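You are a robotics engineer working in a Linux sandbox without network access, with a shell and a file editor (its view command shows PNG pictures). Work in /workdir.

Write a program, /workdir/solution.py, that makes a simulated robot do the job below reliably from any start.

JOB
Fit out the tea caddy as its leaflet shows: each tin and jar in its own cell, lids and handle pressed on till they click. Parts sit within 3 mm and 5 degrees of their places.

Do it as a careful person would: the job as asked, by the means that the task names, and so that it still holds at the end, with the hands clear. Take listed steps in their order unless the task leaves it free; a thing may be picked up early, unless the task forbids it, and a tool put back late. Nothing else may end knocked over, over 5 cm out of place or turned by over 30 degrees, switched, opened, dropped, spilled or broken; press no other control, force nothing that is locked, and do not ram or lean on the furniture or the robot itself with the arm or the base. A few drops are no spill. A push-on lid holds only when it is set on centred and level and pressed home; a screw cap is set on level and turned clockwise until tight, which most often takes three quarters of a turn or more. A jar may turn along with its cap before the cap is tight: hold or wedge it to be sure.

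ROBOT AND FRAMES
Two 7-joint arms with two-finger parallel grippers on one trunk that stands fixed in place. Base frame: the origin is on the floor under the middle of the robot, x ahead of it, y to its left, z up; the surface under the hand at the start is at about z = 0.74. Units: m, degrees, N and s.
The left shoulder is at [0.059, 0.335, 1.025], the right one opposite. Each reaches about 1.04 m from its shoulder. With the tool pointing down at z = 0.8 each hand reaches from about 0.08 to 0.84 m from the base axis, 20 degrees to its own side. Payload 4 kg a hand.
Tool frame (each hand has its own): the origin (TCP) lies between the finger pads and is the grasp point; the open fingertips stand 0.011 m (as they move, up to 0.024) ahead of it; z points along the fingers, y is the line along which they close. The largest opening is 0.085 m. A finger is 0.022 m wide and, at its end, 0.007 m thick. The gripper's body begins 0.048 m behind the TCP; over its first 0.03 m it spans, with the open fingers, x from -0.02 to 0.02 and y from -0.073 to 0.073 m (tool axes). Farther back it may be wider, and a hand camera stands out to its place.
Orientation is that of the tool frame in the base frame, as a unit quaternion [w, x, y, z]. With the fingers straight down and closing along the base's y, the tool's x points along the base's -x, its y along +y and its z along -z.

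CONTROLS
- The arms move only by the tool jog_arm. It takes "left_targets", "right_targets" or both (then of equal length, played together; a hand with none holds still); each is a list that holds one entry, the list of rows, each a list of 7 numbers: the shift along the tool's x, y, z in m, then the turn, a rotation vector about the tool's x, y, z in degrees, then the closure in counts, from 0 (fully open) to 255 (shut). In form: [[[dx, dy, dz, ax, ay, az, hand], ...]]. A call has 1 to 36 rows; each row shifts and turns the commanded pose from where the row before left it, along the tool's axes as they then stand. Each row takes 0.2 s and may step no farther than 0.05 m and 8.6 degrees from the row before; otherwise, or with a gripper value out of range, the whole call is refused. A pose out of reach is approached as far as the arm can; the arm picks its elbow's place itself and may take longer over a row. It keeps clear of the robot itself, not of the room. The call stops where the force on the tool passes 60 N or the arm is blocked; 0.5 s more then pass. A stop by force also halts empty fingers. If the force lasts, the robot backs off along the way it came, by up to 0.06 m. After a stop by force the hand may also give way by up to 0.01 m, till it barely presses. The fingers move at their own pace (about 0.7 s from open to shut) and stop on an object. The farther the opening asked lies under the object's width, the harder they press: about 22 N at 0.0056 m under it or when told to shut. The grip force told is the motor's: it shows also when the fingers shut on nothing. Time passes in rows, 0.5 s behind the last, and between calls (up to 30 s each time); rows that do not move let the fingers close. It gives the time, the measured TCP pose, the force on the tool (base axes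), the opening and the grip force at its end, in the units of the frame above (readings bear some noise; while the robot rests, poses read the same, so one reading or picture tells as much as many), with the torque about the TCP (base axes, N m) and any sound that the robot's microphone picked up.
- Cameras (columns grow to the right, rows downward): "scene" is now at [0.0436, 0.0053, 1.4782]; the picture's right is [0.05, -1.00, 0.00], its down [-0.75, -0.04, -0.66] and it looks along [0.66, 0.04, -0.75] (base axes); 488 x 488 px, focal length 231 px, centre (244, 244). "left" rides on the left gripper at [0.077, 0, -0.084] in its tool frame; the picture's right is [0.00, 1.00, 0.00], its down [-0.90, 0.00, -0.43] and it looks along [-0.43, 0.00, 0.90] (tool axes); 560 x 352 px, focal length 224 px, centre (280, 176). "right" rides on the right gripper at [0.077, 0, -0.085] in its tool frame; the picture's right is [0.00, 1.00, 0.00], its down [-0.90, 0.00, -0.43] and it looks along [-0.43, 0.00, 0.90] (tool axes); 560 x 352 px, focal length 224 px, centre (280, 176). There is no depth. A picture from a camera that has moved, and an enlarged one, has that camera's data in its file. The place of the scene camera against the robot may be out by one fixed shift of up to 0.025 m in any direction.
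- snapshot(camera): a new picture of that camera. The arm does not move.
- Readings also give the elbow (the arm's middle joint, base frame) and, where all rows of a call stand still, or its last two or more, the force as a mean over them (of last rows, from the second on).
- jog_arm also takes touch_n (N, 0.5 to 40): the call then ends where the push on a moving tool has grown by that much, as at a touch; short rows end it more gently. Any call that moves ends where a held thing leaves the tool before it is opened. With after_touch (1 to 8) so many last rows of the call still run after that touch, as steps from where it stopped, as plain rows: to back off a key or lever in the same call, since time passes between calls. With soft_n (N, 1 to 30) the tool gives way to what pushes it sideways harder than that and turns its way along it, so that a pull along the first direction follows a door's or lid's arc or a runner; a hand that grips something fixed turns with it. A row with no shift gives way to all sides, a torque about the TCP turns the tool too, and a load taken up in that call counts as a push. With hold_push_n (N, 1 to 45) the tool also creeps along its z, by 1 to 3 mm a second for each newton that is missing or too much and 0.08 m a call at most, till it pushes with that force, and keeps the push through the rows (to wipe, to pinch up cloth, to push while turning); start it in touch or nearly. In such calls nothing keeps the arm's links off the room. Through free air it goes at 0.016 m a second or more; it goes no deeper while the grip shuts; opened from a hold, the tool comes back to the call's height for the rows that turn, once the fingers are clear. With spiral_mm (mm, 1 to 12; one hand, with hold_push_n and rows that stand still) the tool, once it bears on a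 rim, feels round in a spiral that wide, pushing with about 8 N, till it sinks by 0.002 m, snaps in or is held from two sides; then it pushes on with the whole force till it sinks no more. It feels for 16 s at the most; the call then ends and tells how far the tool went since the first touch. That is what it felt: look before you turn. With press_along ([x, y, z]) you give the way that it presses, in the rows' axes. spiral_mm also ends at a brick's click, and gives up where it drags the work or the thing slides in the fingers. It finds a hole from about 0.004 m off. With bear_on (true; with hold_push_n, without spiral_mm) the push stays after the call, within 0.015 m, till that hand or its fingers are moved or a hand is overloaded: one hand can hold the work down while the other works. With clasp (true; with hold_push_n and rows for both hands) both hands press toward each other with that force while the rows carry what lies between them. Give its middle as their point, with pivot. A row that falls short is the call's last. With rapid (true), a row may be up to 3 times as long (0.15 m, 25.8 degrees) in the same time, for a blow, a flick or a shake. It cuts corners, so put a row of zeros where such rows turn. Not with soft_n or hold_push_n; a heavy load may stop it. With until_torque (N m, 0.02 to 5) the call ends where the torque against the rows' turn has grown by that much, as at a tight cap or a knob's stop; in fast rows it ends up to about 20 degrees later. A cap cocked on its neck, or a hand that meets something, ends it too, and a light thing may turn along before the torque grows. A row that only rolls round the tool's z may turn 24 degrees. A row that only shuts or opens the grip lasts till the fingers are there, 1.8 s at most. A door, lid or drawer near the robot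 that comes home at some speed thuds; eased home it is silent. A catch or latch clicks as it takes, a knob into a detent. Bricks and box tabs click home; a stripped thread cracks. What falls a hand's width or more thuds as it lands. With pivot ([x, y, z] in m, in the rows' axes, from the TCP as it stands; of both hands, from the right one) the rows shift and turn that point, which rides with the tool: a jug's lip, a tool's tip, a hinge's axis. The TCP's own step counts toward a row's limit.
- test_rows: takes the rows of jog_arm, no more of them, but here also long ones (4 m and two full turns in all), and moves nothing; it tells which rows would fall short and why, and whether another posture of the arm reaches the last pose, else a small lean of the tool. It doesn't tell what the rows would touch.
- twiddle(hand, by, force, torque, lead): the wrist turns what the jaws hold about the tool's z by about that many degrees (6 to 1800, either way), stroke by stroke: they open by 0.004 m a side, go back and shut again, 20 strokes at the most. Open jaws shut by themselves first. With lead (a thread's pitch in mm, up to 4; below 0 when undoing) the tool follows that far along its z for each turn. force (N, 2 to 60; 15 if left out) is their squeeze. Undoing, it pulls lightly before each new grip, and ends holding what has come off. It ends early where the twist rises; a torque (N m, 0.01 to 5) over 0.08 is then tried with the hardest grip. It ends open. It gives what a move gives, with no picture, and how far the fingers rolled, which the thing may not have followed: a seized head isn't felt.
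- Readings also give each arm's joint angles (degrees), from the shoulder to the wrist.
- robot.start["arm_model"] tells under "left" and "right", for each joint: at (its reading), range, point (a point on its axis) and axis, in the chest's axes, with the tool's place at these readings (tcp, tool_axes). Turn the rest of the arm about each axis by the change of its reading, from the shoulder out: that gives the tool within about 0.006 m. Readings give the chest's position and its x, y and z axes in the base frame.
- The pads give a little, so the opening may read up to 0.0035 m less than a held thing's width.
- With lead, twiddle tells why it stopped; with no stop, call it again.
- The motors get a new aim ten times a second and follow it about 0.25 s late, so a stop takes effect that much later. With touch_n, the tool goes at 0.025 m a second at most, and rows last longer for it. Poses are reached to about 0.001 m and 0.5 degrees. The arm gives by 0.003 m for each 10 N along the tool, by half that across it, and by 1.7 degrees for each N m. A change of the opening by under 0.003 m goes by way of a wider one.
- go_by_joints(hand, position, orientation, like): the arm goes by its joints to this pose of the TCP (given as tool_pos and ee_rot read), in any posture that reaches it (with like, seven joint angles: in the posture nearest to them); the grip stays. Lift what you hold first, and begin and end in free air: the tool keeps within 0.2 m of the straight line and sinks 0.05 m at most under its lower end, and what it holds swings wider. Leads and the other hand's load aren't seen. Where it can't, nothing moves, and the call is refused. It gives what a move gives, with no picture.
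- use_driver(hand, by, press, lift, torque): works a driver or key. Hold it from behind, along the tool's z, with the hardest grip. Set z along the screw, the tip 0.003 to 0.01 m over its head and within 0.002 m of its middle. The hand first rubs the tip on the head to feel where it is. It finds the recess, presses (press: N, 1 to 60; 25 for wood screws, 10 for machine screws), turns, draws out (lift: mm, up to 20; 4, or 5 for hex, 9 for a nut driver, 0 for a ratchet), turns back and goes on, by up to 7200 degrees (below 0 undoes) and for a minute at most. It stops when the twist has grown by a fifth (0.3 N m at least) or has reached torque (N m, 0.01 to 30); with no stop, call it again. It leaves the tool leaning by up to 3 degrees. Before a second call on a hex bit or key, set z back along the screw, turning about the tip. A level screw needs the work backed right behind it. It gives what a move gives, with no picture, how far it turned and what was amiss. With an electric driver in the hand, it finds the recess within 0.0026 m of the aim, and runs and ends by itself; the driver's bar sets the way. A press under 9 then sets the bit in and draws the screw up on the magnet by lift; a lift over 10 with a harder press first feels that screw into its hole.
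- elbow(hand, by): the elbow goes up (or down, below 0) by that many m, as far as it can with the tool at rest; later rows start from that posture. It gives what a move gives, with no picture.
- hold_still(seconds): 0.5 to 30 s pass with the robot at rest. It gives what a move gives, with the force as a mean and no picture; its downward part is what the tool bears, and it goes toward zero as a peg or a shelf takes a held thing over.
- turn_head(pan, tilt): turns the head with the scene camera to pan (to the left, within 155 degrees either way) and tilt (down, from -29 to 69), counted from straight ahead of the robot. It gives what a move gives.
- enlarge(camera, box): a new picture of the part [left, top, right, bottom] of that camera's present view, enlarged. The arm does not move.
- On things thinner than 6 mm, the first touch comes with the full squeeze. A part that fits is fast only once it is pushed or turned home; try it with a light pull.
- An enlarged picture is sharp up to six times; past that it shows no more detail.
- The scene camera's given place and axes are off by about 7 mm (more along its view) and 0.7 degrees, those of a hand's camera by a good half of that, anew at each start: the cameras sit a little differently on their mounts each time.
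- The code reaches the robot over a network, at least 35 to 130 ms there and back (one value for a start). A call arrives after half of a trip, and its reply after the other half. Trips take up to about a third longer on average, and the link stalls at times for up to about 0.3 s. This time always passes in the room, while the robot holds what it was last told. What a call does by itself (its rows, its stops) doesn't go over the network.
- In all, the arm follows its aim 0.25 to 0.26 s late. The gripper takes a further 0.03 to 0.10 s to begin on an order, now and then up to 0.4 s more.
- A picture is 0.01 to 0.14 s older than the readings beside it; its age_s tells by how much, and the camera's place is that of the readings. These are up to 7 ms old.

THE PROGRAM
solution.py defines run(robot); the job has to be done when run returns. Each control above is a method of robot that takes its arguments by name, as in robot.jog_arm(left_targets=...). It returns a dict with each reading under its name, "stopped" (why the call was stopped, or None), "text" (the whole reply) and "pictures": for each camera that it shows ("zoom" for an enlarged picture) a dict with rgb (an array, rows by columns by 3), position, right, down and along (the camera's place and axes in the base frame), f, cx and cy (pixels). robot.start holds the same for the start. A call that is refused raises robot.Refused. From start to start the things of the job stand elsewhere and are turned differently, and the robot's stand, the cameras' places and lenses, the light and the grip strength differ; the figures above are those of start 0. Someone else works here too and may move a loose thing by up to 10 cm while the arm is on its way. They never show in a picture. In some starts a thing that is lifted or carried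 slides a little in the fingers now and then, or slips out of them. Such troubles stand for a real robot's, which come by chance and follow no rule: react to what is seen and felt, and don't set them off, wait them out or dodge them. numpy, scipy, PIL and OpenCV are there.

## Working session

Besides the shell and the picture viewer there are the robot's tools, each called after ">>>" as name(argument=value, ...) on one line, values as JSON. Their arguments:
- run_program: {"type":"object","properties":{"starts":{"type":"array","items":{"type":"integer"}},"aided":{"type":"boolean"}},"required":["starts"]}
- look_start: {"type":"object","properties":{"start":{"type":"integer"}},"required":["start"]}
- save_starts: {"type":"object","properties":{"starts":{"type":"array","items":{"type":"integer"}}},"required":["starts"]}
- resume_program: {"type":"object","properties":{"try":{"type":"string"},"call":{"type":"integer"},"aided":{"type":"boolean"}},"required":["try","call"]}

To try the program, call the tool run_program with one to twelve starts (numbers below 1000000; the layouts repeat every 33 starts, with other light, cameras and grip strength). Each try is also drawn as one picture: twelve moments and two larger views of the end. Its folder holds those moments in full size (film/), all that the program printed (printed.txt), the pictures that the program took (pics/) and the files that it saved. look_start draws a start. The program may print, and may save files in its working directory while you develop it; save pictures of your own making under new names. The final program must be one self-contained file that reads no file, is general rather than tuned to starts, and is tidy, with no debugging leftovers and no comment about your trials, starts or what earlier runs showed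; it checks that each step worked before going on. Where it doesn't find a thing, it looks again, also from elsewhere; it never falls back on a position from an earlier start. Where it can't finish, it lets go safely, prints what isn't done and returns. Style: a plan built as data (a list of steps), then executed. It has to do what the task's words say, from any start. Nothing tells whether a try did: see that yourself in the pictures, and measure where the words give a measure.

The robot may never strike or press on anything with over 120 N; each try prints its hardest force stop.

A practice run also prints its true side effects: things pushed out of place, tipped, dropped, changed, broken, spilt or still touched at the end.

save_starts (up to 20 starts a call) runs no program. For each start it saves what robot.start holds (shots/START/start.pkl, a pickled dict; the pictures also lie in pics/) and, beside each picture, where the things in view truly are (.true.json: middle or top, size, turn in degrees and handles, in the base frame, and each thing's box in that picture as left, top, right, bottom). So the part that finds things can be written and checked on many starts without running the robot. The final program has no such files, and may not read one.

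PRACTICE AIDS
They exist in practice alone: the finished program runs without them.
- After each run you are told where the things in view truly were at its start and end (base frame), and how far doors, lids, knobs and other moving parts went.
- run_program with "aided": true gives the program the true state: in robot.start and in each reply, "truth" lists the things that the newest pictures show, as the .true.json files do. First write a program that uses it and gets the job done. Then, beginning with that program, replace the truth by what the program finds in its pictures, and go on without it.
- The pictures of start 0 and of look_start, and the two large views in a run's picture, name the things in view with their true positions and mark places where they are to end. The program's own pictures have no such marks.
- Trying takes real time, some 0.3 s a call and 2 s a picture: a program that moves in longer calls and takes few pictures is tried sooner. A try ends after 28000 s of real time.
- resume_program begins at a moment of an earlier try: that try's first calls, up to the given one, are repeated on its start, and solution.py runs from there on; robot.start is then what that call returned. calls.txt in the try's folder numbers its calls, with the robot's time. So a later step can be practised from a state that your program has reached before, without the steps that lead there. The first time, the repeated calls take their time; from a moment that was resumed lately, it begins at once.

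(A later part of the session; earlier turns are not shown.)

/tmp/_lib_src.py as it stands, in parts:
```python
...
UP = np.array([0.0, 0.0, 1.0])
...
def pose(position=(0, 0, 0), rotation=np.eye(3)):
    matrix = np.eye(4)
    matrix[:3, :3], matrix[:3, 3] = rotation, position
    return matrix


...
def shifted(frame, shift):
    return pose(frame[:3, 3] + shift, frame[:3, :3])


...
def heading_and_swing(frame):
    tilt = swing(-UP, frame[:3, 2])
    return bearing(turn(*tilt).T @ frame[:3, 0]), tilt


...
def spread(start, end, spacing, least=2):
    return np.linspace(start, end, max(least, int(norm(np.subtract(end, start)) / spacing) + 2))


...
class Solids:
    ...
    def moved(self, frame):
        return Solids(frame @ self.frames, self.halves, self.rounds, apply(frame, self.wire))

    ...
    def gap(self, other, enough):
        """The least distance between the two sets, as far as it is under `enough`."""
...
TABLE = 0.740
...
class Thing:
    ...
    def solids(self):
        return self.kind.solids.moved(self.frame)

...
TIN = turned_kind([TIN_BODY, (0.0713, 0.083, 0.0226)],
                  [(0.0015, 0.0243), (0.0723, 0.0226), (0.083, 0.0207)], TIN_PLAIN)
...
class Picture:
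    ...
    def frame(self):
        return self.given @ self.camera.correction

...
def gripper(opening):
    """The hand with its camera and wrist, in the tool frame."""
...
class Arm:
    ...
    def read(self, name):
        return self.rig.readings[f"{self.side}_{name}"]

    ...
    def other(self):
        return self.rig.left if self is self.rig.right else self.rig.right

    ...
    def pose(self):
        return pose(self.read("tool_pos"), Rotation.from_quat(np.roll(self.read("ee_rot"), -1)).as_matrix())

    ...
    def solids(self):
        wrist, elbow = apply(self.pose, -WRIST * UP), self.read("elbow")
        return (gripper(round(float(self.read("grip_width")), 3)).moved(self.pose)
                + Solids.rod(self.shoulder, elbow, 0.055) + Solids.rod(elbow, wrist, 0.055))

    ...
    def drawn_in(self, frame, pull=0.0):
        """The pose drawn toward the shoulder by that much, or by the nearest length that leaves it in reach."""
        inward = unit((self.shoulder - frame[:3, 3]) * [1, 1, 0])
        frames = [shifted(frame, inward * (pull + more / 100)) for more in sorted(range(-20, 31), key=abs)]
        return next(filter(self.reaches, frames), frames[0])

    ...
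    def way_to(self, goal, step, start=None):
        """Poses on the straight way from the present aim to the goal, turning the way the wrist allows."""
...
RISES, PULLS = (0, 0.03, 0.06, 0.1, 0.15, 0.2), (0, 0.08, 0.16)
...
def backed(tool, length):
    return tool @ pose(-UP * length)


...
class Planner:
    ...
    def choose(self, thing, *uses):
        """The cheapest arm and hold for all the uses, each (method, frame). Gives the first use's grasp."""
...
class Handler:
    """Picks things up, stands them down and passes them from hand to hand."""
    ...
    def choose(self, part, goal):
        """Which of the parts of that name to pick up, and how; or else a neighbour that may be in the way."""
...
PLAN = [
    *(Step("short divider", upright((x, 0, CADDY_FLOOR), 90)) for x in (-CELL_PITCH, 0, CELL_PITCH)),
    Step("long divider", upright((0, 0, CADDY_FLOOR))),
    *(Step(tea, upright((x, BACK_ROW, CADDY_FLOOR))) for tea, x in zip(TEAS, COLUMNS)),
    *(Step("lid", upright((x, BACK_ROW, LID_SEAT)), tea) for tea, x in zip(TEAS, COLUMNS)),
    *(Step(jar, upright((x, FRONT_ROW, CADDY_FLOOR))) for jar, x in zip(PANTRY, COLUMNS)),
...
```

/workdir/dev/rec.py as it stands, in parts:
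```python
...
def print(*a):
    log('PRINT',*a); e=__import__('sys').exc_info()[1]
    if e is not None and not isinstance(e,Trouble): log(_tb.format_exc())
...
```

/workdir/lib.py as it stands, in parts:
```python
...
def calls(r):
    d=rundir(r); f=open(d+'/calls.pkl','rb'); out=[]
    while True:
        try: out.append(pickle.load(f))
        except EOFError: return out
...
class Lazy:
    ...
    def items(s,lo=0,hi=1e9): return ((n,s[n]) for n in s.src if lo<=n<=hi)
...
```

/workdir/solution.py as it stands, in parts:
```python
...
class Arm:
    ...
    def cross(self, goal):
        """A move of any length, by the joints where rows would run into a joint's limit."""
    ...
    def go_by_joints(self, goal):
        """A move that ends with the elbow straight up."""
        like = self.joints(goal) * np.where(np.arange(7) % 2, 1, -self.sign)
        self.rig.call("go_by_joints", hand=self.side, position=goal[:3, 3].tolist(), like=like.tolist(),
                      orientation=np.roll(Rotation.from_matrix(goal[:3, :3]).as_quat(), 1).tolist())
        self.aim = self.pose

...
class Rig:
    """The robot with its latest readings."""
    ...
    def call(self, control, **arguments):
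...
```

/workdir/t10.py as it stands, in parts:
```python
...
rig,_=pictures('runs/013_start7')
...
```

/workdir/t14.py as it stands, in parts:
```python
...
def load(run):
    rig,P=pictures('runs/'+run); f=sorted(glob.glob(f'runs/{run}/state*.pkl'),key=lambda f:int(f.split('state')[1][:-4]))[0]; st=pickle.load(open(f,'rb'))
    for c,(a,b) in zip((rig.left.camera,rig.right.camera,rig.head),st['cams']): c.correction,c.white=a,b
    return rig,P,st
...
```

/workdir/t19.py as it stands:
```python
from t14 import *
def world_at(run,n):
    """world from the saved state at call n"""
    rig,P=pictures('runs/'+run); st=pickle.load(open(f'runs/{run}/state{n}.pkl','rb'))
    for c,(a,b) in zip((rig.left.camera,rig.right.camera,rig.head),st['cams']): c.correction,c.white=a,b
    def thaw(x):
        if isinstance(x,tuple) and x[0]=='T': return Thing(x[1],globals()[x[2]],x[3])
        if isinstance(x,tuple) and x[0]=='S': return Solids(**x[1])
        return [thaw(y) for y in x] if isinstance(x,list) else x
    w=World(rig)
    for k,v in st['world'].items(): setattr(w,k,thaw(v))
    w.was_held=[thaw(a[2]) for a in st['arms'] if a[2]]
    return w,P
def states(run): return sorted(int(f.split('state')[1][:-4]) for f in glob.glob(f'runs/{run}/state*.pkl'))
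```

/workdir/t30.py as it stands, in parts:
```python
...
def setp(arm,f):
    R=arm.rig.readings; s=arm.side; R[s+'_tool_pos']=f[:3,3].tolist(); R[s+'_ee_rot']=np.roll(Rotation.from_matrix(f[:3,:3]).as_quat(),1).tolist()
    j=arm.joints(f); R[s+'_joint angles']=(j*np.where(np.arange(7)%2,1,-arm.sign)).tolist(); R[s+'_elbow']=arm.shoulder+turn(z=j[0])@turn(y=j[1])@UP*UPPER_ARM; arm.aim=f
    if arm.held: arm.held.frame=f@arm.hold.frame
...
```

```bash
cd /workdir; grep -n "STEP\|PRINT\|DROP\|>> " runs/028_start118/log.txt | sed -n 1,200p | awk '/STEP 8/{p=1} p' | cut -c1-220 | head -50; cat t30.py; cat dev/rec.py
```

```text
1138:== STEP 8 lid call 1021 t 1644.5 cpu 528
1139:   >> pick left cost 2.8 pinch [ 0.   0.  11.2] tool z in part [0.21, -0.0, -0.98] at [ 359.3 -316.1  765.9] cpu 528
1142:PRINT lid on the black tea: no free way for the left hand
1160:== STEP 8 lid call 1028 t 1649.4 cpu 532
1161:   >> pick left cost 2.8 pinch [ 0.   0.  11.2] tool z in part [0.21, -0.0, -0.98] at [ 359.2 -316.2  765.9] cpu 532
1164:PRINT lid on the black tea: no free way for the left hand
1182:== STEP 8 lid call 1035 t 1654.1 cpu 535
1183:   >> pick left cost 2.8 pinch [ 0.   0.  11.2] tool z in part [0.21, -0.0, -0.98] at [ 359.2 -316.2  765.9] cpu 536
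1186:PRINT lid on the black tea: no free way for the left hand
1204:== STEP 8 lid call 1042 t 1659.0 cpu 539
1205:   >> pick left cost 2.8 pinch [ 0.   0.  11.2] tool z in part [0.21, -0.0, -0.98] at [ 359.3 -316.1  765.9] cpu 539
1208:PRINT lid on the black tea: no free way for the left hand
1226:== STEP 8 lid call 1049 t 1663.8 cpu 543
1227:   >> pick left cost 2.8 pinch [ 0.   0.  11.2] tool z in part [0.21, -0.0, -0.98] at [ 359.2 -316.2  765.9] cpu 543
1230:PRINT lid on the black tea: no free way for the left hand
1249:== STEP 9 lid call 1056 t 1668.7 cpu 547
1250:   >> pick left cost 2.7 pinch [ 0.   0.  11.2] tool z in part [0.21, -0.0, -0.98] at [ 359.2 -316.2  765.9] cpu 547
1253:PRINT lid on the green tea: no free way for the left hand
1271:== STEP 9 lid call 1063 t 1673.5 cpu 551
1272:   >> pick left cost 2.7 pinch [ 0.   0.  11.2] tool z in part [0.21, -0.0, -0.98] at [ 359.2 -316.2  765.9] cpu 551
1275:PRINT lid on the green tea: no free way for the left hand
1293:== STEP 9 lid call 1070 t 1678.2 cpu 554
1294:   >> pick left cost 2.7 pinch [ 0.   0.  11.2] tool z in part [0.21, -0.0, -0.98] at [ 359.2 -316.2  765.9] cpu 554
1297:PRINT lid on the green tea: no free way for the left hand
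1315:== STEP 9 lid call 1077 t 1683.0 cpu 558
1316:   >> pick left cost 2.7 pinch [ 0.   0.  11.2] tool z in part [0.21, -0.0, -0.98] at [ 359.3 -316.1  765.9] cpu 558
1319:PRINT lid on the green tea: no free way for the left hand
1337:== STEP 9 lid call 1084 t 1687.9 cpu 562
1338:   >> pick left cost 2.7 pinch [ 0.   0.  11.2] tool z in part [0.21, -0.0, -0.98] at [ 359.2 -316.2  765.9] cpu 562
1341:PRINT lid on the green tea: no free way for the left hand
1360:== STEP 10 lid call 1091 t 1692.7 cpu 566
1361:   >> pick right cost 2.8 pinch [ 0.   0.  11.2] tool z in part [0.21, -0.0, -0.98] at [ 583.4 -358.7  770.9] cpu 566
1381:   DROP lid foot [ 590.8 -265.5  855.2]
1385:PRINT lid on the mint tea: the lid slipped out of the hand
1406:== STEP 10 lid call 1118 t 1718.5 cpu 573
1407:   >> pick right cost 2.8 pinch [ 0.   0.  11.2] tool z in part [0.21, -0.0, -0.98] at [ 586.6 -261.7  770.9] cpu 573
1457:PRINT the mint tea does not sit well and is set in again
1459:== STEP 6 mint tea call 1155 t 1764.1 cpu 575
1460:   >> pick left cost 1.0 pinch [ 0.  0. 81.] tool z in part [0.0, -0.0, -1.0] at [602.2 116.7 846.1] cpu 575
1491:== STEP 12 coffee call 1180 t 1792.5 cpu 576
1492:   >> pick right cost 1.4 pinch [ 0.   0.  65.7] tool z in part [0.21, -0.0, -0.98] at [ 804.6 -464.   821.7] cpu 576
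1508:   DROP coffee foot [ 777.2 -423.4  843.3]
1512:PRINT coffee: the coffee slipped out of the hand
1546:== STEP 12 coffee call 1219 t 1840.4 cpu 600
1547:   >> pick right cost 10.5 pinch [ 0.  0. 22.] tool z in part [0.94, -0.0, 0.34] at [ 808.  -401.1  777. ] cpu 600
1559:   >> hand_over right cost 0.5 pinch [ 0.  0. 22.] tool z in part [0.94, 0.0, 0.34] at [ 600.    0. 1000.] cpu 600
1608:PRINT the mint tea does not sit well and is set in again
1610:== STEP 6 mint tea call 1269 t 1912.7 cpu 603
1611:   >> pick left cost 1.0 pinch [ 0.  0. 81.] tool z in part [0.0, -0.0, -1.0] at [605.3 117.6 846.1] cpu 603
1637:== STEP 13 cocoa call 1288 t 1932.2 cpu 603
# kinematic mock: whole job with perfect sight; things are displaced at random.  t30.py seed count [share]
from t10 import *
import builtins
RP=Replay('runs/013_start7')
def setp(arm,f):
    R=arm.rig.readings; s=arm.side; R[s+'_tool_pos']=f[:3,3].tolist(); R[s+'_ee_rot']=np.roll(Rotation.from_matrix(f[:3,:3]).as_quat(),1).tolist()
    j=arm.joints(f); R[s+'_joint angles']=(j*np.where(np.arange(7)%2,1,-arm.sign)).tolist(); R[s+'_elbow']=arm.shoulder+turn(z=j[0])@turn(y=j[1])@UP*UPPER_ARM; arm.aim=f
    if arm.held: arm.held.frame=f@arm.hold.frame
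def follow(self,way,**o):
    f=way[-1]
    if not self.reaches(f,7): print('   beyond reach',self.side,f[:3,3],self.joints(f).round())
    setp(self,f); return False
Arm.follow=follow; Arm.cross=lambda s,g:s.move(g)
def grip(self,o): self.rig.readings[self.side+'_grip_width']=o or self._w
Arm.grip=grip
def lower(self,h,force): setp(self,shifted(self.aim,UP*(h+.012-self.aim[2,3]))); return True
Arm.lower=lower
_co=Handler.close_on
def co(self,arm,thing,hold,tool):
    arm._w=hold.width; d=hold.depth; _co(arm,thing,replace(hold,depth=max(d,.003)),tool)
Handler.close_on=co
class Pic: eye=np.zeros(3); given=pose()
Rig.look=lambda *a:Pic()
World.measure=lambda *a,**k:True
World.check=lambda *a:[]
World.search=lambda s:s.park()
Fitter.enter=staticmethod(lambda arm,tool:True)
def press(self,arm,tool): setp(arm,tool); return True
Fitter.press=press
def displace(w,t,rng,fall):
    home=t.middle; f0=t.frame
    for _ in range(300):
        if fall: xy=home[:2]+rng.normal(0,.08,2); f=upright((*xy,w.floor(xy)),rng.uniform(0,360))@t.kind.resting(FALLEN[t.kind][0])
        else: xy=home[:2]+turn(z=rng.uniform(0,360))[:2,0]*rng.uniform(.04,.1); f=upright((*xy,w.floor(xy)))
        t.frame=f; ly=w.leaflet.frame[1,3]
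        if t.solids.gap(w.solids(t),.01)>.004 and xy[1]>ly-.56: return
    t.frame=f0
def mock(s,rng,share,fall):
    f=Fitter(RP); w=true_world(s); w.rig=f.rig; f.world=w; f.handler=Handler(w); w.first_scene=[1]; out=[]
    for a in f.rig.arms: setp(a,a.rest)
    for t in w.loose:
        if not t.flat and rng.random()<share: displace(w,t,rng,False)
    for k,step in enumerate(PLAN):
        c=[t for t in w.loose if t.name==step.part]
        if not c: break
        if rng.random()<fall:
            for o in c[1:]: o.name='x'+o.name
            displace(w,c[0],rng,True)
        for att in range(3):
            try:
                if att: f.recover()
                f.carry_out(step); break
            except Trouble as e:
                t=next((a.held for a in f.rig.arms if a.held),c[0]); out.append(f'[{k} {str(e)[:34]} {t.middle[:2].round(2)} lean {lean(t.frame):.0f} gap {t.solids.gap(w.solids(t),.05)*1000:.0f}]')
        else: return out[:-2]+['FAILED']
        for o in w.loose: o.name=o.name.lstrip('x')
    return out
_tw=true_world
def true_world(s):
    w=_tw(s); lids=[t for t in w.loose if t.kind is LID]; r=np.random.default_rng(s)
    while len(lids)<4:
        t=Thing('lid',LID,upright((r.uniform(.38,.88),w.leaflet.frame[1,3]-r.uniform(.1,.5),.74))); t.frame[2,3]=w.floor(t.middle)
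        if t.solids.gap(w.solids(),.02)>=.02: w.loose.append(t); lids.append(t)
    return w
if __name__=='__main__':
    seed,N,share,fall=int(sys.argv[1]),int(sys.argv[2]),float(sys.argv[3]),float(sys.argv[4])
    for i in range(seed,seed+N):
        t0=time.time(); o=mock(i%33,np.random.default_rng(i),share,fall); print(i,round(time.time()-t0),*o,flush=True)


# ---- development wrapper
import pickle, time as _time, os as _os, traceback as _tb, builtins as _b
LOG=open('log.txt','w')
np.set_printoptions(precision=1,suppress=True,linewidth=200)
def log(*a): _b.print(*a,file=LOG,flush=True)
def print(*a):
    log('PRINT',*a); e=__import__('sys').exc_info()[1]
    if e is not None and not isinstance(e,Trouble): log(_tb.format_exc())
class Recorder:
    def __init__(s,robot):
        s.robot=robot; s.start=robot.start; s.Refused=robot.Refused; s.n=0; s.f=open('calls.pkl','wb'); s.dump('start',{},robot.start); s.truth=None; s.t=0
    def dump(s,name,kw,r):
        if isinstance(r,dict):
            r=dict(r); r['pictures']={k:{a:b for a,b in v.items() if a!='rgb'} for k,v in (r.get('pictures') or {}).items()}
        pickle.dump((s.n,name,kw,r),s.f); s.f.flush()
    def __getattr__(s,name):
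        def f(**kw):
            s.n+=1
            try: r=getattr(s.robot,name)(**kw)
            except s.Refused as e:
                s.dump(name,kw,str(e)); log(s.n,name,'REFUSED',e); raise
            s.truth=r.get('truth') or s.truth; s.t=r.get('time_s',s.t)
            s.dump(name,kw,r); describe(s.n,name,kw,r); return r
        return f
def describe(n,name,kw,r):
    side='left' if 'left_targets' in kw else 'right' if 'right_targets' in kw else kw.get('hand')
    extra={k:str(v)[:150] for k,v in r.items() if not k.startswith(('left_','right_','chest','head','time_s','text','pictures','truth','left joints','right joints','stopped','stops')) and v and 'of its own' not in k}
    opt={k:v for k,v in kw.items() if k in('touch_n','hold_push_n','camera','soft_n')}
    if name=='test_rows':
        if any('short' in k for k in extra): log(n,name,extra)
    elif side: log(n,r.get('time_s'),name[:3],side[0],len(kw.get(side+'_targets',[[]])[0]),opt or '',r[side+'_tool_pos'],'F',r[side+'_force'],'w',r[side+'_grip_width'],(r['stopped'] or '')[28:70],extra or '')
    else: log(n,name,opt,extra or '')
REC=None
def vs_truth(t):
    tr=[x for x in (REC.truth or []) if isinstance(x,dict) and (t.name in x['name'])and 'centre' in x]
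    if not tr or t.frame is None: return ''
    x=min(tr,key=lambda x:norm(x['centre']-t.middle))
    return f"err {(t.middle-x['centre'])*1000} yaw {0 if t.kind.bands else wrap(2*(bearing(t.frame[:,0])-x['yaw']))/2:.1f} lean {lean(t.frame):.1f}/{x['tilt']}"
_measure=World.measure
_support=support; SUP=[]
def support(*a,**k):
    r=_support(*a,**k); SUP.append(round(float(r),2)); return r
def measure(self,thing,pictures,*a,**k):
    f=thing.frame; m=thing.middle; SUP.clear(); r=_measure(self,thing,pictures,*a,**k)
    held=any(arm.held is thing for arm in self.rig.arms)
    log('   M','held' if held else '',thing.name,r,SUP,'d',(thing.middle-m)*1000,turn_vector(thing.frame@inv(f)),vs_truth(thing)); return r
World.measure=measure
def logged(name):
    old=getattr(World,name)
    def f(self,*a,**k):
        before=list(self.lost); t0=_time.process_time(); old(self,*a,**k)
        if before: log('   D',name,[(t.name,(t.middle*1000).round().tolist(),round(lean(t.frame)),vs_truth(t)) for t in before if t not in self.lost],'lost',[t.name for t in self.lost],'cpu',round(_time.process_time()-t0))
    setattr(World,name,f)
logged('detect'); logged('detect_fallen')
_ex=World.examine
def examine(self,guess):
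    log('   EXAMINE',guess.name,guess.middle*1000,round(lean(guess.frame)),vs_truth(guess)); SUP.clear(); r=_ex(self,guess); log('   EXAMINED',*((r.middle*1000,round(lean(r.frame)),vs_truth(r)) if r else ('None',)),'cpu',round(_time.process_time())); return r
World.examine=examine
def hlog(name):
    old=getattr(Handler,name)
    def f(self,*a):
        g=a[-1]; t=inv(g.hold.frame); log('   >>',name,g.arm.side,'cost',round(g.cost,1),'pinch',g.hold.pinch*1000,'tool z in part',t[:3,2].round(2).tolist(),'at',g.tool[:3,3]*1000,'cpu',round(_time.process_time())); return old(self,*a)
    setattr(Handler,name,f)
for _n in ('pick','put_down','hand_over'): hlog(_n)
KINDS=dict(RACK=RACK,LEAFLET=LEAFLET,CADDY=CADDY,HANDLE=HANDLE,TRAY=TRAY,SHORT_DIVIDER=SHORT_DIVIDER,LONG_DIVIDER=LONG_DIVIDER,TIN=TIN,LIDDED_TIN=LIDDED_TIN,JAR=JAR,LID=LID)
def freeze(x):
    if isinstance(x,Thing): return ('T',x.name,next(k for k,v in KINDS.items() if v is x.kind),x.frame)
    if isinstance(x,Solids): return ('S',vars(x))
    return [freeze(y) for y in x] if isinstance(x,list) else x
def thaw(x):
    if isinstance(x,tuple) and x[0]=='T': return Thing(x[1],KINDS[x[2]],x[3])
    if isinstance(x,tuple) and x[0]=='S': return Solids(**x[1])
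    return [thaw(y) for y in x] if isinstance(x,list) else x
def save_state(f):
    st=dict(world={k:freeze(v) for k,v in vars(f.world).items() if k not in('rig','head_turns','first_scene')},cams=[(c.correction,c.white) for c in (f.rig.left.camera,f.rig.right.camera,f.rig.head)],arms=[(a.aim,a.closure,freeze(a.held),a.hold and vars(a.hold),a.way_out) for a in f.rig.arms],done={PLAN.index(s):t and f.world.seated.index(t) for s,t in f.done.items()})
    pickle.dump(st,open(f'state{REC.n}.pkl','wb'))
_carry=Fitter.carry_out
def carry(self,step):
    k=[s is step for s in PLAN].index(True); save_state(self); log(f'== STEP {k} {step.part} call {REC.n} t {REC.t} cpu {_time.process_time():.0f}'); return _carry(self,step)
Fitter.carry_out=carry
_rec=Fitter.recover
def recover(self):
    save_state(self); log(f'== RECOVER call {REC.n}'); return _rec(self)
Fitter.recover=recover
_ti=Trouble.__init__
def ti(self,*a): log('!! TROUBLE',*a); _ti(self,*a)
Trouble.__init__=ti
_centre=Fitter.inspect
def inspect(self,arm):
    _centre(self,arm); log('   OFF',' '.join(f"{t.name[:5]} {norm((t.frame-self.goal(s))[:3,3])*1000:.1f}" for s,t in self.done.items() if t and not t.flat))
Fitter.inspect=inspect
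_press=Fitter.press
def press(self,arm,tool):
    r=_press(self,arm,tool); log('   PRESS',arm.held.name,r,((arm.pose-tool)[:3,3]*1000),self.rig.sounds); return r
Fitter.press=press
RESUME=None
_since=Picture.since
Picture.since=lambda s,b:_since(s,b) if b else s
_fi=Fitter.__init__
def fi(self,robot):
    if not RESUME: return _fi(self,robot)
    start,now,st=pickle.loads(__import__('base64').b64decode(RESUME)); mine=robot.start
    for v in start['pictures'].values(): v['rgb']=np.zeros(v['shape'],np.uint8)
    robot.start=start; _fi(self,robot); self.rig.readings.update(now); self.rig.readings.update(mine)
    for k,v in st['world'].items(): setattr(self.world,k,thaw(v))
    self.world.first_scene=[None]*6
    for c,(a,b) in zip((self.rig.left.camera,self.rig.right.camera,self.rig.head),st['cams']): c.correction,c.white=a,b
    for a,x in zip(self.rig.arms,st['arms']): a.aim,a.closure,a.held,a.hold,a.way_out=x[0],x[1],thaw(x[2]),x[3] and Hold(**x[3]),x[4]
    self.done={PLAN[k]:None if v is None else self.world.seated[v] for k,v in st['done'].items()}
Fitter.__init__=fi
_run=run
def run(robot):
    global REC
    REC=Recorder(robot); t0=_time.time()
    try: _run(REC)
    except Exception as e: log(_tb.format_exc()); _b.print('EXC',str(e)[:80])
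    log('== END',REC.n,REC.t,'cpu',round(_time.process_time()),'real',round(_time.time()-t0),'MB',__import__('resource').getrusage(0).ru_maxrss//1000)
```

```bash
cd /workdir; sed -n 1130,1162p runs/028_start118/log.txt | cut -c1-200; cat t14.py | head -50; cat t10.py | head -60
```

```text
   M  lid True [0.94, 0.94] d [0.  0.1 0. ] [-0. -0.  0.] err [-2.2  3.  -0.4] yaw 0.0 lean 0.0/0
   M  cocoa True [0.92, 0.92] d [ 0.1  0.  -0. ] [-0. -0. -0.] err [-1.1  0.8 -0.3] yaw 0.0 lean 0.0/0
   M  sugar True [0.72, 0.71] d [ 0.  -0.1 -0. ] [ 0. -0. -0.] err [ 0.4  0.8 -0.3] yaw 0.0 lean 0.0/0
   M  lid True [0.96, 0.96] d [ 0.  0. -0.] [ 0. -0.  0.] err [-71.  121.6   4.6] yaw 0.0 lean 0.0/0
   M  honey True [0.86, 0.85] d [ 0. -0. -0.] [ 0. -0.  0.] err [-2.4  2.2 -0.3] yaw 0.0 lean 0.0/0
   M  handle True [0.91, 0.89] d [-0. -0. -0.] [-0.  0. -0.] 
   M  lid True [0.95, 0.95] d [0. 0. 0.] [-0. -0.  0.] err [-2.8  1.  -0.4] yaw 0.0 lean 0.0/0
   M  coffee True [0.86, 0.83] d [ 0. -0. -0.] [-0. -0.  0.] err [-2.2  0.1 -0.3] yaw 0.0 lean 0.0/0
== STEP 8 lid call 1021 t 1644.5 cpu 528
   >> pick left cost 2.8 pinch [ 0.   0.  11.2] tool z in part [0.21, -0.0, -0.98] at [ 359.3 -316.1  765.9] cpu 528
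1022 1649.4 jog l 1  [0.4509, 0.481, 1.071] F [0.0, -0.2, 0.6] w 0.0653  
!! TROUBLE no free way for the left hand
PRINT lid on the black tea: no free way for the left hand
== RECOVER call 1022
1023 enlarge {'camera': 'scene'} 
1024 enlarge {'camera': 'scene'} 
1025 enlarge {'camera': 'scene'} 
1026 enlarge {'camera': 'scene'} 
1027 enlarge {'camera': 'scene'} 
1028 enlarge {'camera': 'scene'} 
   M  caddy True [0.94, 0.94] d [-0.1  0.  -0. ] [-0.  0.  0.] err [-0.6  0.9 -0.1] yaw -0.2 lean 0.0/0
   M  lid True [0.9, 0.88] d [-0.1 -0.1  0. ] [-0. -0.  0.] err [-1.2  3.1 -0.4] yaw 0.0 lean 0.0/0
   M  lid True [0.94, 0.94] d [-0.1 -0.1  0. ] [-0. -0.  0.] err [-2.3  2.9 -0.4] yaw 0.0 lean 0.0/0
   M  cocoa True [0.92, 0.93] d [-0.1 -0.  -0. ] [-0. -0.  0.] err [-1.2  0.8 -0.3] yaw 0.0 lean 0.0/0
   M  sugar True [0.73, 0.72] d [-0.1  0.1 -0. ] [ 0. -0. -0.] err [ 0.4  0.9 -0.3] yaw 0.0 lean 0.0/0
   M  lid True [0.96, 0.96] d [-0.1 -0.  -0. ] [0. 0. 0.] err [-71.  121.6   4.6] yaw 0.0 lean 0.0/0
   M  honey True [0.87, 0.85] d [-0.1  0.  -0. ] [ 0. -0.  0.] err [-2.5  2.3 -0.3] yaw 0.0 lean 0.0/0
   M  handle True [0.91, 0.89] d [ 0.  0. -0.] [-0. -0. -0.] 
   M  lid True [0.95, 0.95] d [-0.1 -0.   0. ] [-0. -0.  0.] err [-2.9  1.  -0.4] yaw 0.0 lean 0.0/0
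   M  coffee True [0.88, 0.85] d [-0.   0.1 -0. ] [-0. -0.  0.] err [-2.3  0.2 -0.3] yaw 0.0 lean 0.0/0
== STEP 8 lid call 1028 t 1649.4 cpu 532
   >> pick left cost 2.8 pinch [ 0.   0.  11.2] tool z in part [0.21, -0.0, -0.98] at [ 359.2 -316.2  765.9] cpu 532
1029 1654.1 jog l 1  [0.4509, 0.481, 1.071] F [-1.1, 0.2, -0.2] w 0.0653  
from lib import *
def load(run):
    rig,P=pictures('runs/'+run); f=sorted(glob.glob(f'runs/{run}/state*.pkl'),key=lambda f:int(f.split('state')[1][:-4]))[0]; st=pickle.load(open(f,'rb'))
    for c,(a,b) in zip((rig.left.camera,rig.right.camera,rig.head),st['cams']): c.correction,c.white=a,b
    return rig,P,st
if __name__=='__main__':
  for run,lo,hi in (('015_start2',100,171),('015_start0',110,205),('015_start1',140,200),('015_start3',150,215)):
    rig,P,st=load(run); f0=st['world']['trays'][1][3]
    for n,p in P.items():
        if lo<n<hi:
            t=Thing('t',TRAY,f0)
            if sum(len(x[1]) for x in sights_of(t,[p],Solids()))<20: continue
            nudge(t,[p],slides(.06,.004,range(-30,31,2)),.004); fit([t],[p],STANDING,COARSE)
            if support(t,[p])>.5: print(run,n,((t.frame-f0)[:2,3]*1000).round(1),round(bearing(t.frame[:,0])-bearing(f0[:,0]),1),round(support(t,[p]),2))
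from lib import *
import time
rig,_=pictures('runs/013_start7')
def kind_of(k): return JAR if 'jar' in k else LID if 'lid' in k else TIN
def true_world(s):
    T=truth(s); w=World(rig); v=T['long divider']['centre']; c=T['tea caddy']
    w.caddy=Thing('caddy',CADDY,upright([*c['centre'][:2],.74],c['yaw']))
    h=Thing('handle',HANDLE,upright([v[0]+.041,v[1],.745],90)); w.trays=[Thing('t',TRAY,upright([v[0]-.061,v[1]+d,.74])) for d in (0,-.63)]
    leaf=Thing('l',LEAFLET,upright([v[0]+.214,v[1]-.316,.74])); far,left=v[0]+.274,v[1]+.246
    fence = Solids.box((far, -1, TABLE), (far + 0.1, 1, 1.6)) + Solids.box((0, left, TABLE), (far, left + 0.1, 1.6))
    w.leaflet=leaf; w.fence_in(); w.rack=Thing('rack',RACK,h.frame); w.loose=[Thing(n,k,h.frame@p) for n,k,p in RACK_PLACES]
    for k,x in T.items():
        if 'jar' in k or 'tin' in k: w.loose.append(Thing('lid' if 'lid' in k else k[:-4],kind_of(k),upright([*x['centre'][:2],x['foot_top_z'][0]])))
    return w
X=[-.0885,-.0295,.0295,.0885]
PL=[('short divider',upright((x,0,.01),90)) for x in (-.059,0,.059)]+[('long divider',upright((0,0,.01)))]+[(n,upright((x,.0295,.01))) for n,x in zip(('black tea','green tea','mint tea','lemon tea'),X)]+[('lid',upright((x,.0295,.082))) for x in X]+[(n,upright((x,-.0295,.01))) for n,x in zip(('coffee','cocoa','sugar','honey'),X)]+[('handle',upright((0,0,.023)))]
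def desc(g):
    t=inv(g.hold.frame); return f"{g.arm.side[0].upper()}{np.degrees(np.arctan2(t[0,2],-t[2,2])):.0f}"+(f"r{np.degrees(np.arcsin(t[1,2])):.0f}" if abs(t[1,2])>.05 else '')+(f"x{g.hold.pinch[0]*1000:.0f}" if g.hold.pinch[0] else '')+(f'/{g.cost:.0f}' if g.cost>6 else '')
def plan(w,n,goal):
    h=Handler(w); pl=h.planner
    try: t,g=h.choose(n,goal)
    except Trouble as e: return None,f'[{n} FAIL]'
    out=desc(g)
    if not pl.placing(g.arm,t,goal,g.hold):
        r=pl.relaying(g.arm,t,goal,g.hold)
        if r: out=f"[{n[:3]} {out} relay {(r.tool@r.hold.frame)[:2,3].round(2)}]"
        else: r=pl.passing(g.arm,t,goal,g.hold); out=f"[{n[:3]} {out} pass {desc(r.taker)}]"
    return t,out
if __name__=='__main__':
  for s in map(int,sys.argv[1:]):
    w=true_world(s); out=[]; t0=time.time()
    for n,p in PL[:int(os.environ.get('N',99))]:
        goal=w.caddy.frame@p; c=[t for t in w.loose if t.name==n]
        if not c: w.seated.append(Thing(n,LID,goal)); continue
        t,o=plan(w,n,goal); out.append(o); t=t or c[0]
        w.loose.remove(t); t.frame=goal; w.seated.append(t)
    print(s,' '.join(out),round(time.time()-t0),flush=True)
```

```bash
cd /workdir; cat > t58.py <<'E'
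from t19 import *
import t30
w,P=world_at('028_start118',1021); rig=w.rig; h=Handler(w)
for a in rig.arms: t30.setp(a,a.rest)
t,g=h.choose('lid',w.caddy.frame@PLAN[8].place); arm=g.arm
print(t.middle,arm.side,g.tool.round(3))
goal=arm.drawn_in(backed(g.tool,.11)); print(goal[:3,3], heading_and_swing(goal))
hand=gripper(.065).moved(goal)
print('gap other',hand.gap(arm.other.solids,.2),'world',hand.gap(w.solids(),.2))
for L in (0,.04,.11): print(L,gripper(.065).moved(backed(g.tool,L)).gap(arm.other.solids,.2))
print(arm.other.read('elbow'),arm.other.shoulder)
E
python t58.py; grep -h "no free way" runs/02[2-8]*/log.txt | grep PRINT | sort | uniq -c; grep -c "no free way" runs/02[2-8]*/log.txt | grep -v ":0"
```

```text
[ 0.3609 -0.3188  0.7476] left [[ 0.489 -0.866  0.104  0.359]
 [-0.847 -0.5   -0.18  -0.316]
 [ 0.208 -0.    -0.978  0.766]
 [ 0.     0.     0.     1.   ]]
[ 0.3479 -0.2963  0.8735] (np.float64(-59.99909587840658), array([-10.3922,  -6.0002,   0.    ]))
gap other 0.13397278855376726 world 0.1008969564710277
0 0.15483308837361615
0.04 0.14625939478374328
0.11 0.13397278855376726
[ 0.1591 -0.3724  1.4312] [ 0.0572 -0.3347  1.0247]
      2 PRINT green tea: no free way for the right hand
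      5 PRINT lid on the black tea: no free way for the left hand
      5 PRINT lid on the green tea: no free way for the left hand
      3 PRINT sugar: no free way for the left hand
runs/023_start79/log.txt:6
runs/023_start84/log.txt:4
runs/028_start118/log.txt:20
runs/028_start125/log.txt:1
```

```bash
cd /workdir; cat >> t58.py <<'E'
f=open('runs/028_start118/calls.pkl','rb')
while True:
    n,name,kw,r=pickle.load(f)
    if isinstance(r,dict): rig.readings.update(r)
    if n==1022: break
for a in rig.arms: a.aim=a.pose; print(a.side,a.pose[:3,3],a.read('elbow'),a.read('joint angles'),a.read('grip_width'))
room, hand, ends = w.solids(arm.held) + arm.other.solids, arm.hand(), (arm.aim, goal)
gap = min(hand.moved(end).gap(room, 0.025) for end in ends); wide=gap-.2*abs(gap)-.0003; print(gap)
hang = -min(hand.moved(pose(rotation=end[:3, :3])).wire[:, 2].min() for end in ends)
lowest=TABLE + TIN.height + 0.02 + hang
lower, higher = sorted(end[2, 3] for end in ends)
for rise,pull in itertools.product(RISES,PULLS):
    level = max(lowest, lower + rise, higher - 0.15 * (rise == 0))
    up, over = (arm.drawn_in(shifted(end, UP * max(0, level - end[2, 3])), pull) if pull or level > end[2, 3] else end for end in ends)
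    way = arm.way_to(up, 0.03) + arm.way_to(over, 0.03, up) + list(spread(over, goal, 0.03))
    g=[hand.moved(fr).gap(room,.03) for fr in way]; i=np.argmin(g)
    print(rise,pull,up[:3,3],over[:3,3],round(g[i],3),way[i][:3,3],round(hand.moved(way[i]).gap(arm.other.solids,.03),3))
E
python t58.py
```

```text
[ 0.3609 -0.3188  0.7476] left [[ 0.489 -0.866  0.104  0.359]
 [-0.847 -0.5   -0.18  -0.316]
 [ 0.208 -0.    -0.978  0.766]
 [ 0.     0.     0.     1.   ]]
[ 0.3479 -0.2963  0.8735] (np.float64(-59.99909587840658), array([-10.3922,  -6.0002,   0.    ]))
gap other 0.13397278855376726 world 0.1008969564710277
0 0.15483308837361615
0.04 0.14625939478374328
0.11 0.13397278855376726
[ 0.1591 -0.3724  1.4312] [ 0.0572 -0.3347  1.0247]
left [0.4509 0.481  1.071 ] [0.2515, 0.2378, 1.3866] [28.8, 29.8, 81.9, 86.0, -29.5, 89.4, -7.7] 0.0653
right [ 0.4499 -0.4804  1.0693] [0.3079, -0.2038, 1.3433] [29.9, 40.4, 97.9, 86.6, -40.6, 97.6, 4.1] 0.0851
-0.009596177508487354
0 0 [0.4509 0.481  1.071 ] [ 0.3479 -0.2963  0.921 ] -0.038 [ 0.3479 -0.2963  0.921 ] -0.038
0 0.08 [0.3759 0.4531 1.071 ] [ 0.3147 -0.2235  0.921 ] -0.033 [ 0.323  -0.2417  0.9091] -0.033
0 0.16 [0.301  0.4251 1.071 ] [ 0.2815 -0.1507  0.921 ] -0.022 [ 0.3257 -0.2478  0.8894] -0.022
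0.03 0 [0.4509 0.481  1.071 ] [ 0.3479 -0.2963  1.071 ] -0.05 [ 0.3479 -0.2963  0.9582] -0.05
0.03 0.08 [0.3759 0.4531 1.071 ] [ 0.3147 -0.2235  1.071 ] -0.051 [ 0.3313 -0.2599  0.9723] -0.051
0.03 0.16 [0.301  0.4251 1.071 ] [ 0.2815 -0.1507  1.071 ] -0.054 [ 0.3257 -0.2478  0.9394] -0.054
0.06 0 [0.4509 0.481  1.071 ] [ 0.3479 -0.2963  1.071 ] -0.05 [ 0.3479 -0.2963  0.9582] -0.05
0.06 0.08 [0.3759 0.4531 1.071 ] [ 0.3147 -0.2235  1.071 ] -0.051 [ 0.3313 -0.2599  0.9723] -0.051
0.06 0.16 [0.301  0.4251 1.071 ] [ 0.2815 -0.1507  1.071 ] -0.054 [ 0.3257 -0.2478  0.9394] -0.054
0.1 0 [0.4509 0.481  1.071 ] [ 0.3479 -0.2963  1.071 ] -0.05 [ 0.3479 -0.2963  0.9582] -0.05
0.1 0.08 [0.3759 0.4531 1.071 ] [ 0.3147 -0.2235  1.071 ] -0.051 [ 0.3313 -0.2599  0.9723] -0.051
0.1 0.16 [0.301  0.4251 1.071 ] [ 0.2815 -0.1507  1.071 ] -0.054 [ 0.3257 -0.2478  0.9394] -0.054
0.15 0 [0.4509 0.481  1.071 ] [ 0.3479 -0.2963  1.071 ] -0.05 [ 0.3479 -0.2963  0.9582] -0.05
0.15 0.08 [0.3759 0.4531 1.071 ] [ 0.3147 -0.2235  1.071 ] -0.051 [ 0.3313 -0.2599  0.9723] -0.051
0.15 0.16 [0.301  0.4251 1.071 ] [ 0.2815 -0.1507  1.071 ] -0.054 [ 0.3257 -0.2478  0.9394] -0.054
0.2 0 [0.4509 0.481  1.0735] [ 0.3479 -0.2963  1.0735] -0.051 [ 0.3479 -0.2963  1.0735] -0.051
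0.2 0.08 [0.3759 0.4531 1.0735] [ 0.3147 -0.2235  1.0735] -0.052 [ 0.3313 -0.2599  0.9735] -0.052
0.2 0.16 [0.301  0.4251 1.0735] [ 0.2815 -0.1507  1.0735] -0.055 [ 0.3257 -0.2478  0.9402] -0.055
```

```bash
cd /workdir; cat > t59.py <<'E'
import pickle,sys,glob,numpy as np
for run in sorted(glob.glob('runs/'+sys.argv[1]+'*')):
    f=open(run+'/calls.pkl','rb'); out={'left':[],'right':[]}; at={'left':0,'right':0}; gj=0
    while True:
        try: n,name,kw,r=pickle.load(f)
        except EOFError: break
        if name=='go_by_joints': gj+=1
        if isinstance(r,dict) and 'left_tool_pos' in r:
            for s,sg in (('left',1),('right',-1)):
                now=np.linalg.norm(np.subtract(r[s+'_tool_pos'],(.45,.48*sg,1.07)))<.01
                if now and (not at[s] or name=='go_by_joints' and kw['hand']==s): out[s].append(('*' if name=='go_by_joints' else '')+f"{r[s+'_joint angles'][2]:.0f}")
                at[s]=now
    print(run,gj); print('  L',*out['left']); print('  R',*out['right'])
E
python t59.py 027; grep -l '"elbow"' old/src_0*/*.py exp/* 2>/dev/null; grep -n "elbow" exp/* 2>/dev/null | head
```

```text
runs/027_start103 0
  L 18 22 16 16 17 20
  R -1 -3 -21 -18 -6 3 15 15
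runs/027_start108 0
  L 22 26 22 19 24 21 24
  R -8 -5 -2 10 11 28 36 35
runs/027_start109 0
  L 8 15 15 17 14 10 15
  R -23 -15 -14 -14 -15 -8 18 18 23
runs/027_start110 0
  L 16 22 21 18 18 20 19 17 20 18 24
  R -8 -16 -14 -13 -4 8 18 18
runs/027_start111 0
  L 18 22 18 18 21 21 20
  R -0 -8 -7 -5 0 26 32 30
runs/027_start112 0
  L 11 16 12 12 7 11
  R -1 4 6 6 6 21 27 25
runs/027_start113 0
  L 12 19 13 17 18
  R -10 -13 -11 -10 33 31 27
runs/027_start114 0
  L 14 16 11 3 -1 -7 -12 11 14
  R -9 9 8 10 10 4 20 28 23 24
runs/027_start115 0
  L 12 18 13 9 15 14 19 18
  R 10 16 16 16 23 33 41 58 55 55
runs/027_start116 0
  L -12 -6 -2 -2 16 16 13 10
  R 10 14 14 14 14 21 29 28 26
old/src_019/40_robot.py
old/src_022/40_robot.py
old/src_027/40_robot.py
old/src_028/40_robot.py
```

```bash
cd /workdir; python t59.py 028; python t59.py 023 | grep -B2 -A1 '\*'; python t59.py 022 | grep -B2 -A1 '\*'; ls exp; ls runs | tail -30
```

```text
runs/028_start117 0
  L 22 25 27 29 17 27 18 18 18 18 17 18 17 23 21 22
  R -27 -30 -30 -30 -30 -37 -39 -29 -22 -20 -21 -11 -14 -12 -12 -13 -14 -27 -31 -28
runs/028_start118 0
  L 14 19 13 10 4 35 29 58 56 52 69 71 76 82 74 64 66 65 50 51
  R -9 -2 2 11 20 22 20 31 41 36 38 50 72 89 103 102 97 104 102 98 99 82 85 84 83 69 74
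runs/028_start119 0
  L 13 19 19 15 1 -4 -2 -5 -15 -5 11 16
  R -10 -3 15 15 24 23 46 44 54 54 44 43
runs/028_start120 0
  L 23 28 24 25 23 22 16 16 16 18 7 10 13 13 12 14 8 11
  R -12 -15 -11 -10 -11 -18 -2 38 38 37 32 28 33 31 41 38
runs/028_start121 4
  L 14 11 10 23 19 23 27 18 18 -56 -56 -49
  R -9 4 4 4 6 7 0 10 24 24 23 -19 -16 -13 -14 18 10
runs/028_start122 0
  L 13 18 12 13 7 7 8 -14 -12 -39 -30 -43 -32
  R -14 -0 2 2 3 11 3 9 11 13 7 10 10 9 21 17 35
runs/028_start123 0
  L 15 20 22 24 26 14 17 0 7 10 41 37 32 33 59 53 50 68 70 67 74 79 83
  R -8 1 5 5 14 23 23 23 22 26 30 11 25 38 56 54 43 62 72 87 92 102 102 103 100 104 103 103 103 102 102 104 102 89
runs/028_start124 0
  L -8 -0 -3 -7 -5 -11 -12 -8 -12 -8 -3
  R -3 -8 -7 3 -1 11 12 -3 30 50 51 54
runs/028_start125 0
  L 25 27 27 24 19 11 12 -15 -18 -18 -24 -22 -16
  R 50 66 80 79 89 75 67 66 66 48 37 32
runs/028_start126 0
  L -12 -5 -18 -18 -17 -16 -15 -11
  R 12 24 21 23 27 24 26 27 38 36
arm1.py
base0.py
base1.py
c1.npy
c1.py
c1b.py
e1.py
e2.py
e3.py
e4.py
e5.py
e6.py
e7.py
fit0.py
ins.py
m1.py
m2.py
m3.py
m4.py
026_start100
026_start101
026_start102
026_start103
026_start104
026_start105
026_start106
026_start107
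026_start98
026_start99
027_start103
027_start108
027_start109
027_start110
027_start111
027_start112
027_start113
027_start114
027_start115
027_start116
028_start117
028_start118
028_start119
028_start120
028_start121
028_start122
028_start123
028_start124
028_start125
028_start126
```

```bash
cd /workdir; cat > dev/elb.py <<'E'

def run(robot):
    import builtins
    rig=Rig(robot)
    def show(tag,arm,r=None): builtins.print(tag,arm.side,rig.readings['time_s'],arm.read('tool_pos'),arm.read('elbow'),arm.read('joint angles'),(r or {}).get('stopped'),[ (k,str(v)[:90]) for k,v in (r or {}).items() if not k.startswith(('left_','right_','chest','head','time_s','text','pictures','stopped'))])
    for arm,like in ((rig.right,[29.9, 40.4, 97.9, 86.6, -40.6, 97.6, 4.1]),(rig.left,[28.8, 29.8, 81.9, 86.0, -29.5, 89.4, -7.7])):
        arm.cross(arm.rest); show('rest',arm)
        for mode in ('elbow','joints'):
            r=rig.call("go_by_joints", hand=arm.side, position=arm.rest[:3, 3].tolist(), like=like,orientation=np.roll(Rotation.from_matrix(arm.rest[:3, :3]).as_quat(), 1).tolist()); show('swivel',arm,r)
            if mode=='elbow':
                r=rig.call('elbow',hand=arm.side,by=0.2); show('elbow',arm,r)
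                r=rig.call('elbow',hand=arm.side,by=0.2); show('elbow',arm,r)
            else:
                arm.go_by_joints(arm.rest); show('joints',arm)
E
cat src/*.py dev/elb.py > solution.py
```

```text
(no output)
```

>>> run_program(starts=[0])

```text
start 0: the program ran to its end; ended at 47 s after 14 calls; force stops 0; side effects: none; picture: runs/029_start0/film.png
truly, at the start (base frame, m): tea caddy middle [0.468, 0.113, 0.761], turned -170.0 degrees; short divider middle [0.605, 0.47, 0.766], turned 0.0 degrees; short divider middle [0.605, 0.41, 0.766], turned 0.0 degrees; short divider middle [0.605, 0.35, 0.766], turned 0.0 degrees; long divider middle [0.699, 0.41, 0.766], turned -90.0 degrees; black tea tin middle [0.644, -0.305, 0.787], turned -26.0 degrees; green tea tin middle [0.425, -0.081, 0.782], turned -51.0 degrees; mint tea tin middle [0.691, -0.447, 0.782], turned 108.0 degrees; lemon tea tin middle [0.919, -0.171, 0.782], turned 112.0 degrees; coffee jar middle [0.546, -0.156, 0.781], turned 118.0 degrees; cocoa jar middle [0.789, -0.376, 0.776], turned 76.0 degrees; sugar jar middle [0.65, -0.173, 0.781], turned 21.0 degrees; honey jar middle [0.839, -0.284, 0.776], turned -118.0 degrees; tin lid middle [0.446, -0.188, 0.748], turned -102.0 degrees; tin lid middle [0.682, -0.004, 0.748], turned 134.0 degrees; tin lid middle [0.56, -0.256, 0.753], turned 90.0 degrees
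truly, at the end (base frame, m): tea caddy middle [0.468, 0.113, 0.761], turned -170.0 degrees; short divider middle [0.605, 0.47, 0.766], turned 0.0 degrees; short divider middle [0.605, 0.41, 0.766], turned 0.0 degrees; short divider middle [0.605, 0.35, 0.766], turned 0.0 degrees; long divider middle [0.699, 0.41, 0.766], turned -90.0 degrees; black tea tin middle [0.644, -0.305, 0.787], turned -26.0 degrees; green tea tin middle [0.425, -0.081, 0.782], turned -51.0 degrees; mint tea tin middle [0.691, -0.447, 0.782], turned 108.0 degrees; lemon tea tin middle [0.919, -0.171, 0.782], turned 112.0 degrees; coffee jar middle [0.546, -0.156, 0.781], turned 118.0 degrees; cocoa jar middle [0.789, -0.376, 0.776], turned 76.0 degrees; sugar jar middle [0.65, -0.173, 0.781], turned 21.0 degrees; honey jar middle [0.839, -0.284, 0.776], turned -118.0 degrees; tin lid middle [0.446, -0.188, 0.748], turned -102.0 degrees; tin lid middle [0.682, -0.004, 0.748], turned 134.0 degrees; tin lid middle [0.56, -0.256, 0.753], turned 90.0 degrees
rest right 6.9 [0.4504, -0.4791, 1.0701] [0.1557, -0.3848, 1.4313] [-27.0, 15.3, -7.8, 84.3, 2.0, 80.7, -40.9] None []
swivel right 12.6 [0.4501, -0.4797, 1.0695] [0.3114, -0.2006, 1.3364] [29.7, 41.4, 99.1, 86.5, -41.6, 98.7, 4.7] None []
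elbow right 16.1 [0.4499, -0.4802, 1.07] [0.1682, -0.352, 1.4305] [-9.4, 14.7, 16.0, 85.2, -4.4, 80.5, -34.5] None [('right hand out of reach, approached as far as the arm can', 'row 1')]
elbow right 17.0 [0.4499, -0.48, 1.0699] [0.1682, -0.352, 1.4305] [-9.4, 14.7, 16.1, 85.2, -4.4, 80.5, -34.5] None [('right hand out of reach, approached as far as the arm can', 'row 1')]
swivel right 21.4 [0.4502, -0.4797, 1.0702] [0.3114, -0.1996, 1.3361] [29.6, 41.5, 98.9, 86.1, -41.2, 98.9, 4.6] None []
joints right 26.5 [0.4504, -0.4799, 1.07] [0.16, -0.3756, 1.4314] [-20.1, 14.8, 1.5, 84.7, -0.5, 80.4, -38.5] None []
rest left 33.4 [0.4499, 0.4798, 1.0704] [0.1646, 0.3615, 1.4301] [-13.9, 14.6, 9.7, 85.0, -2.5, 80.5, -36.2] None []
swivel left 37.2 [0.4498, 0.4799, 1.0703] [0.2462, 0.2433, 1.3937] [28.0, 28.2, 78.7, 86.1, -27.5, 88.4, -10.0] None []
elbow left 39.5 [0.4498, 0.4802, 1.0702] [0.1777, 0.3297, 1.4297] [3.0, 16.0, 32.9, 85.4, -8.7, 81.5, -29.9] None [('left hand out of reach, approached as far as the arm can', 'row 1')]
elbow left 40.4 [0.4497, 0.48, 1.07] [0.1777, 0.3297, 1.4297] [3.0, 16.0, 33.0, 85.4, -8.7, 81.5, -29.9] None [('left hand out of reach, approached as far as the arm can', 'row 1')]
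swivel left 43.2 [0.45, 0.4798, 1.0704] [0.2452, 0.2413, 1.3941] [28.5, 28.2, 79.2, 86.3, -27.6, 88.1, -9.9] None []
joints left 47.4 [0.4495, 0.4802, 1.0703] [0.1588, 0.3715, 1.4323] [-19.8, 14.8, 1.9, 84.6, -0.4, 80.7, -38.4] None []
```

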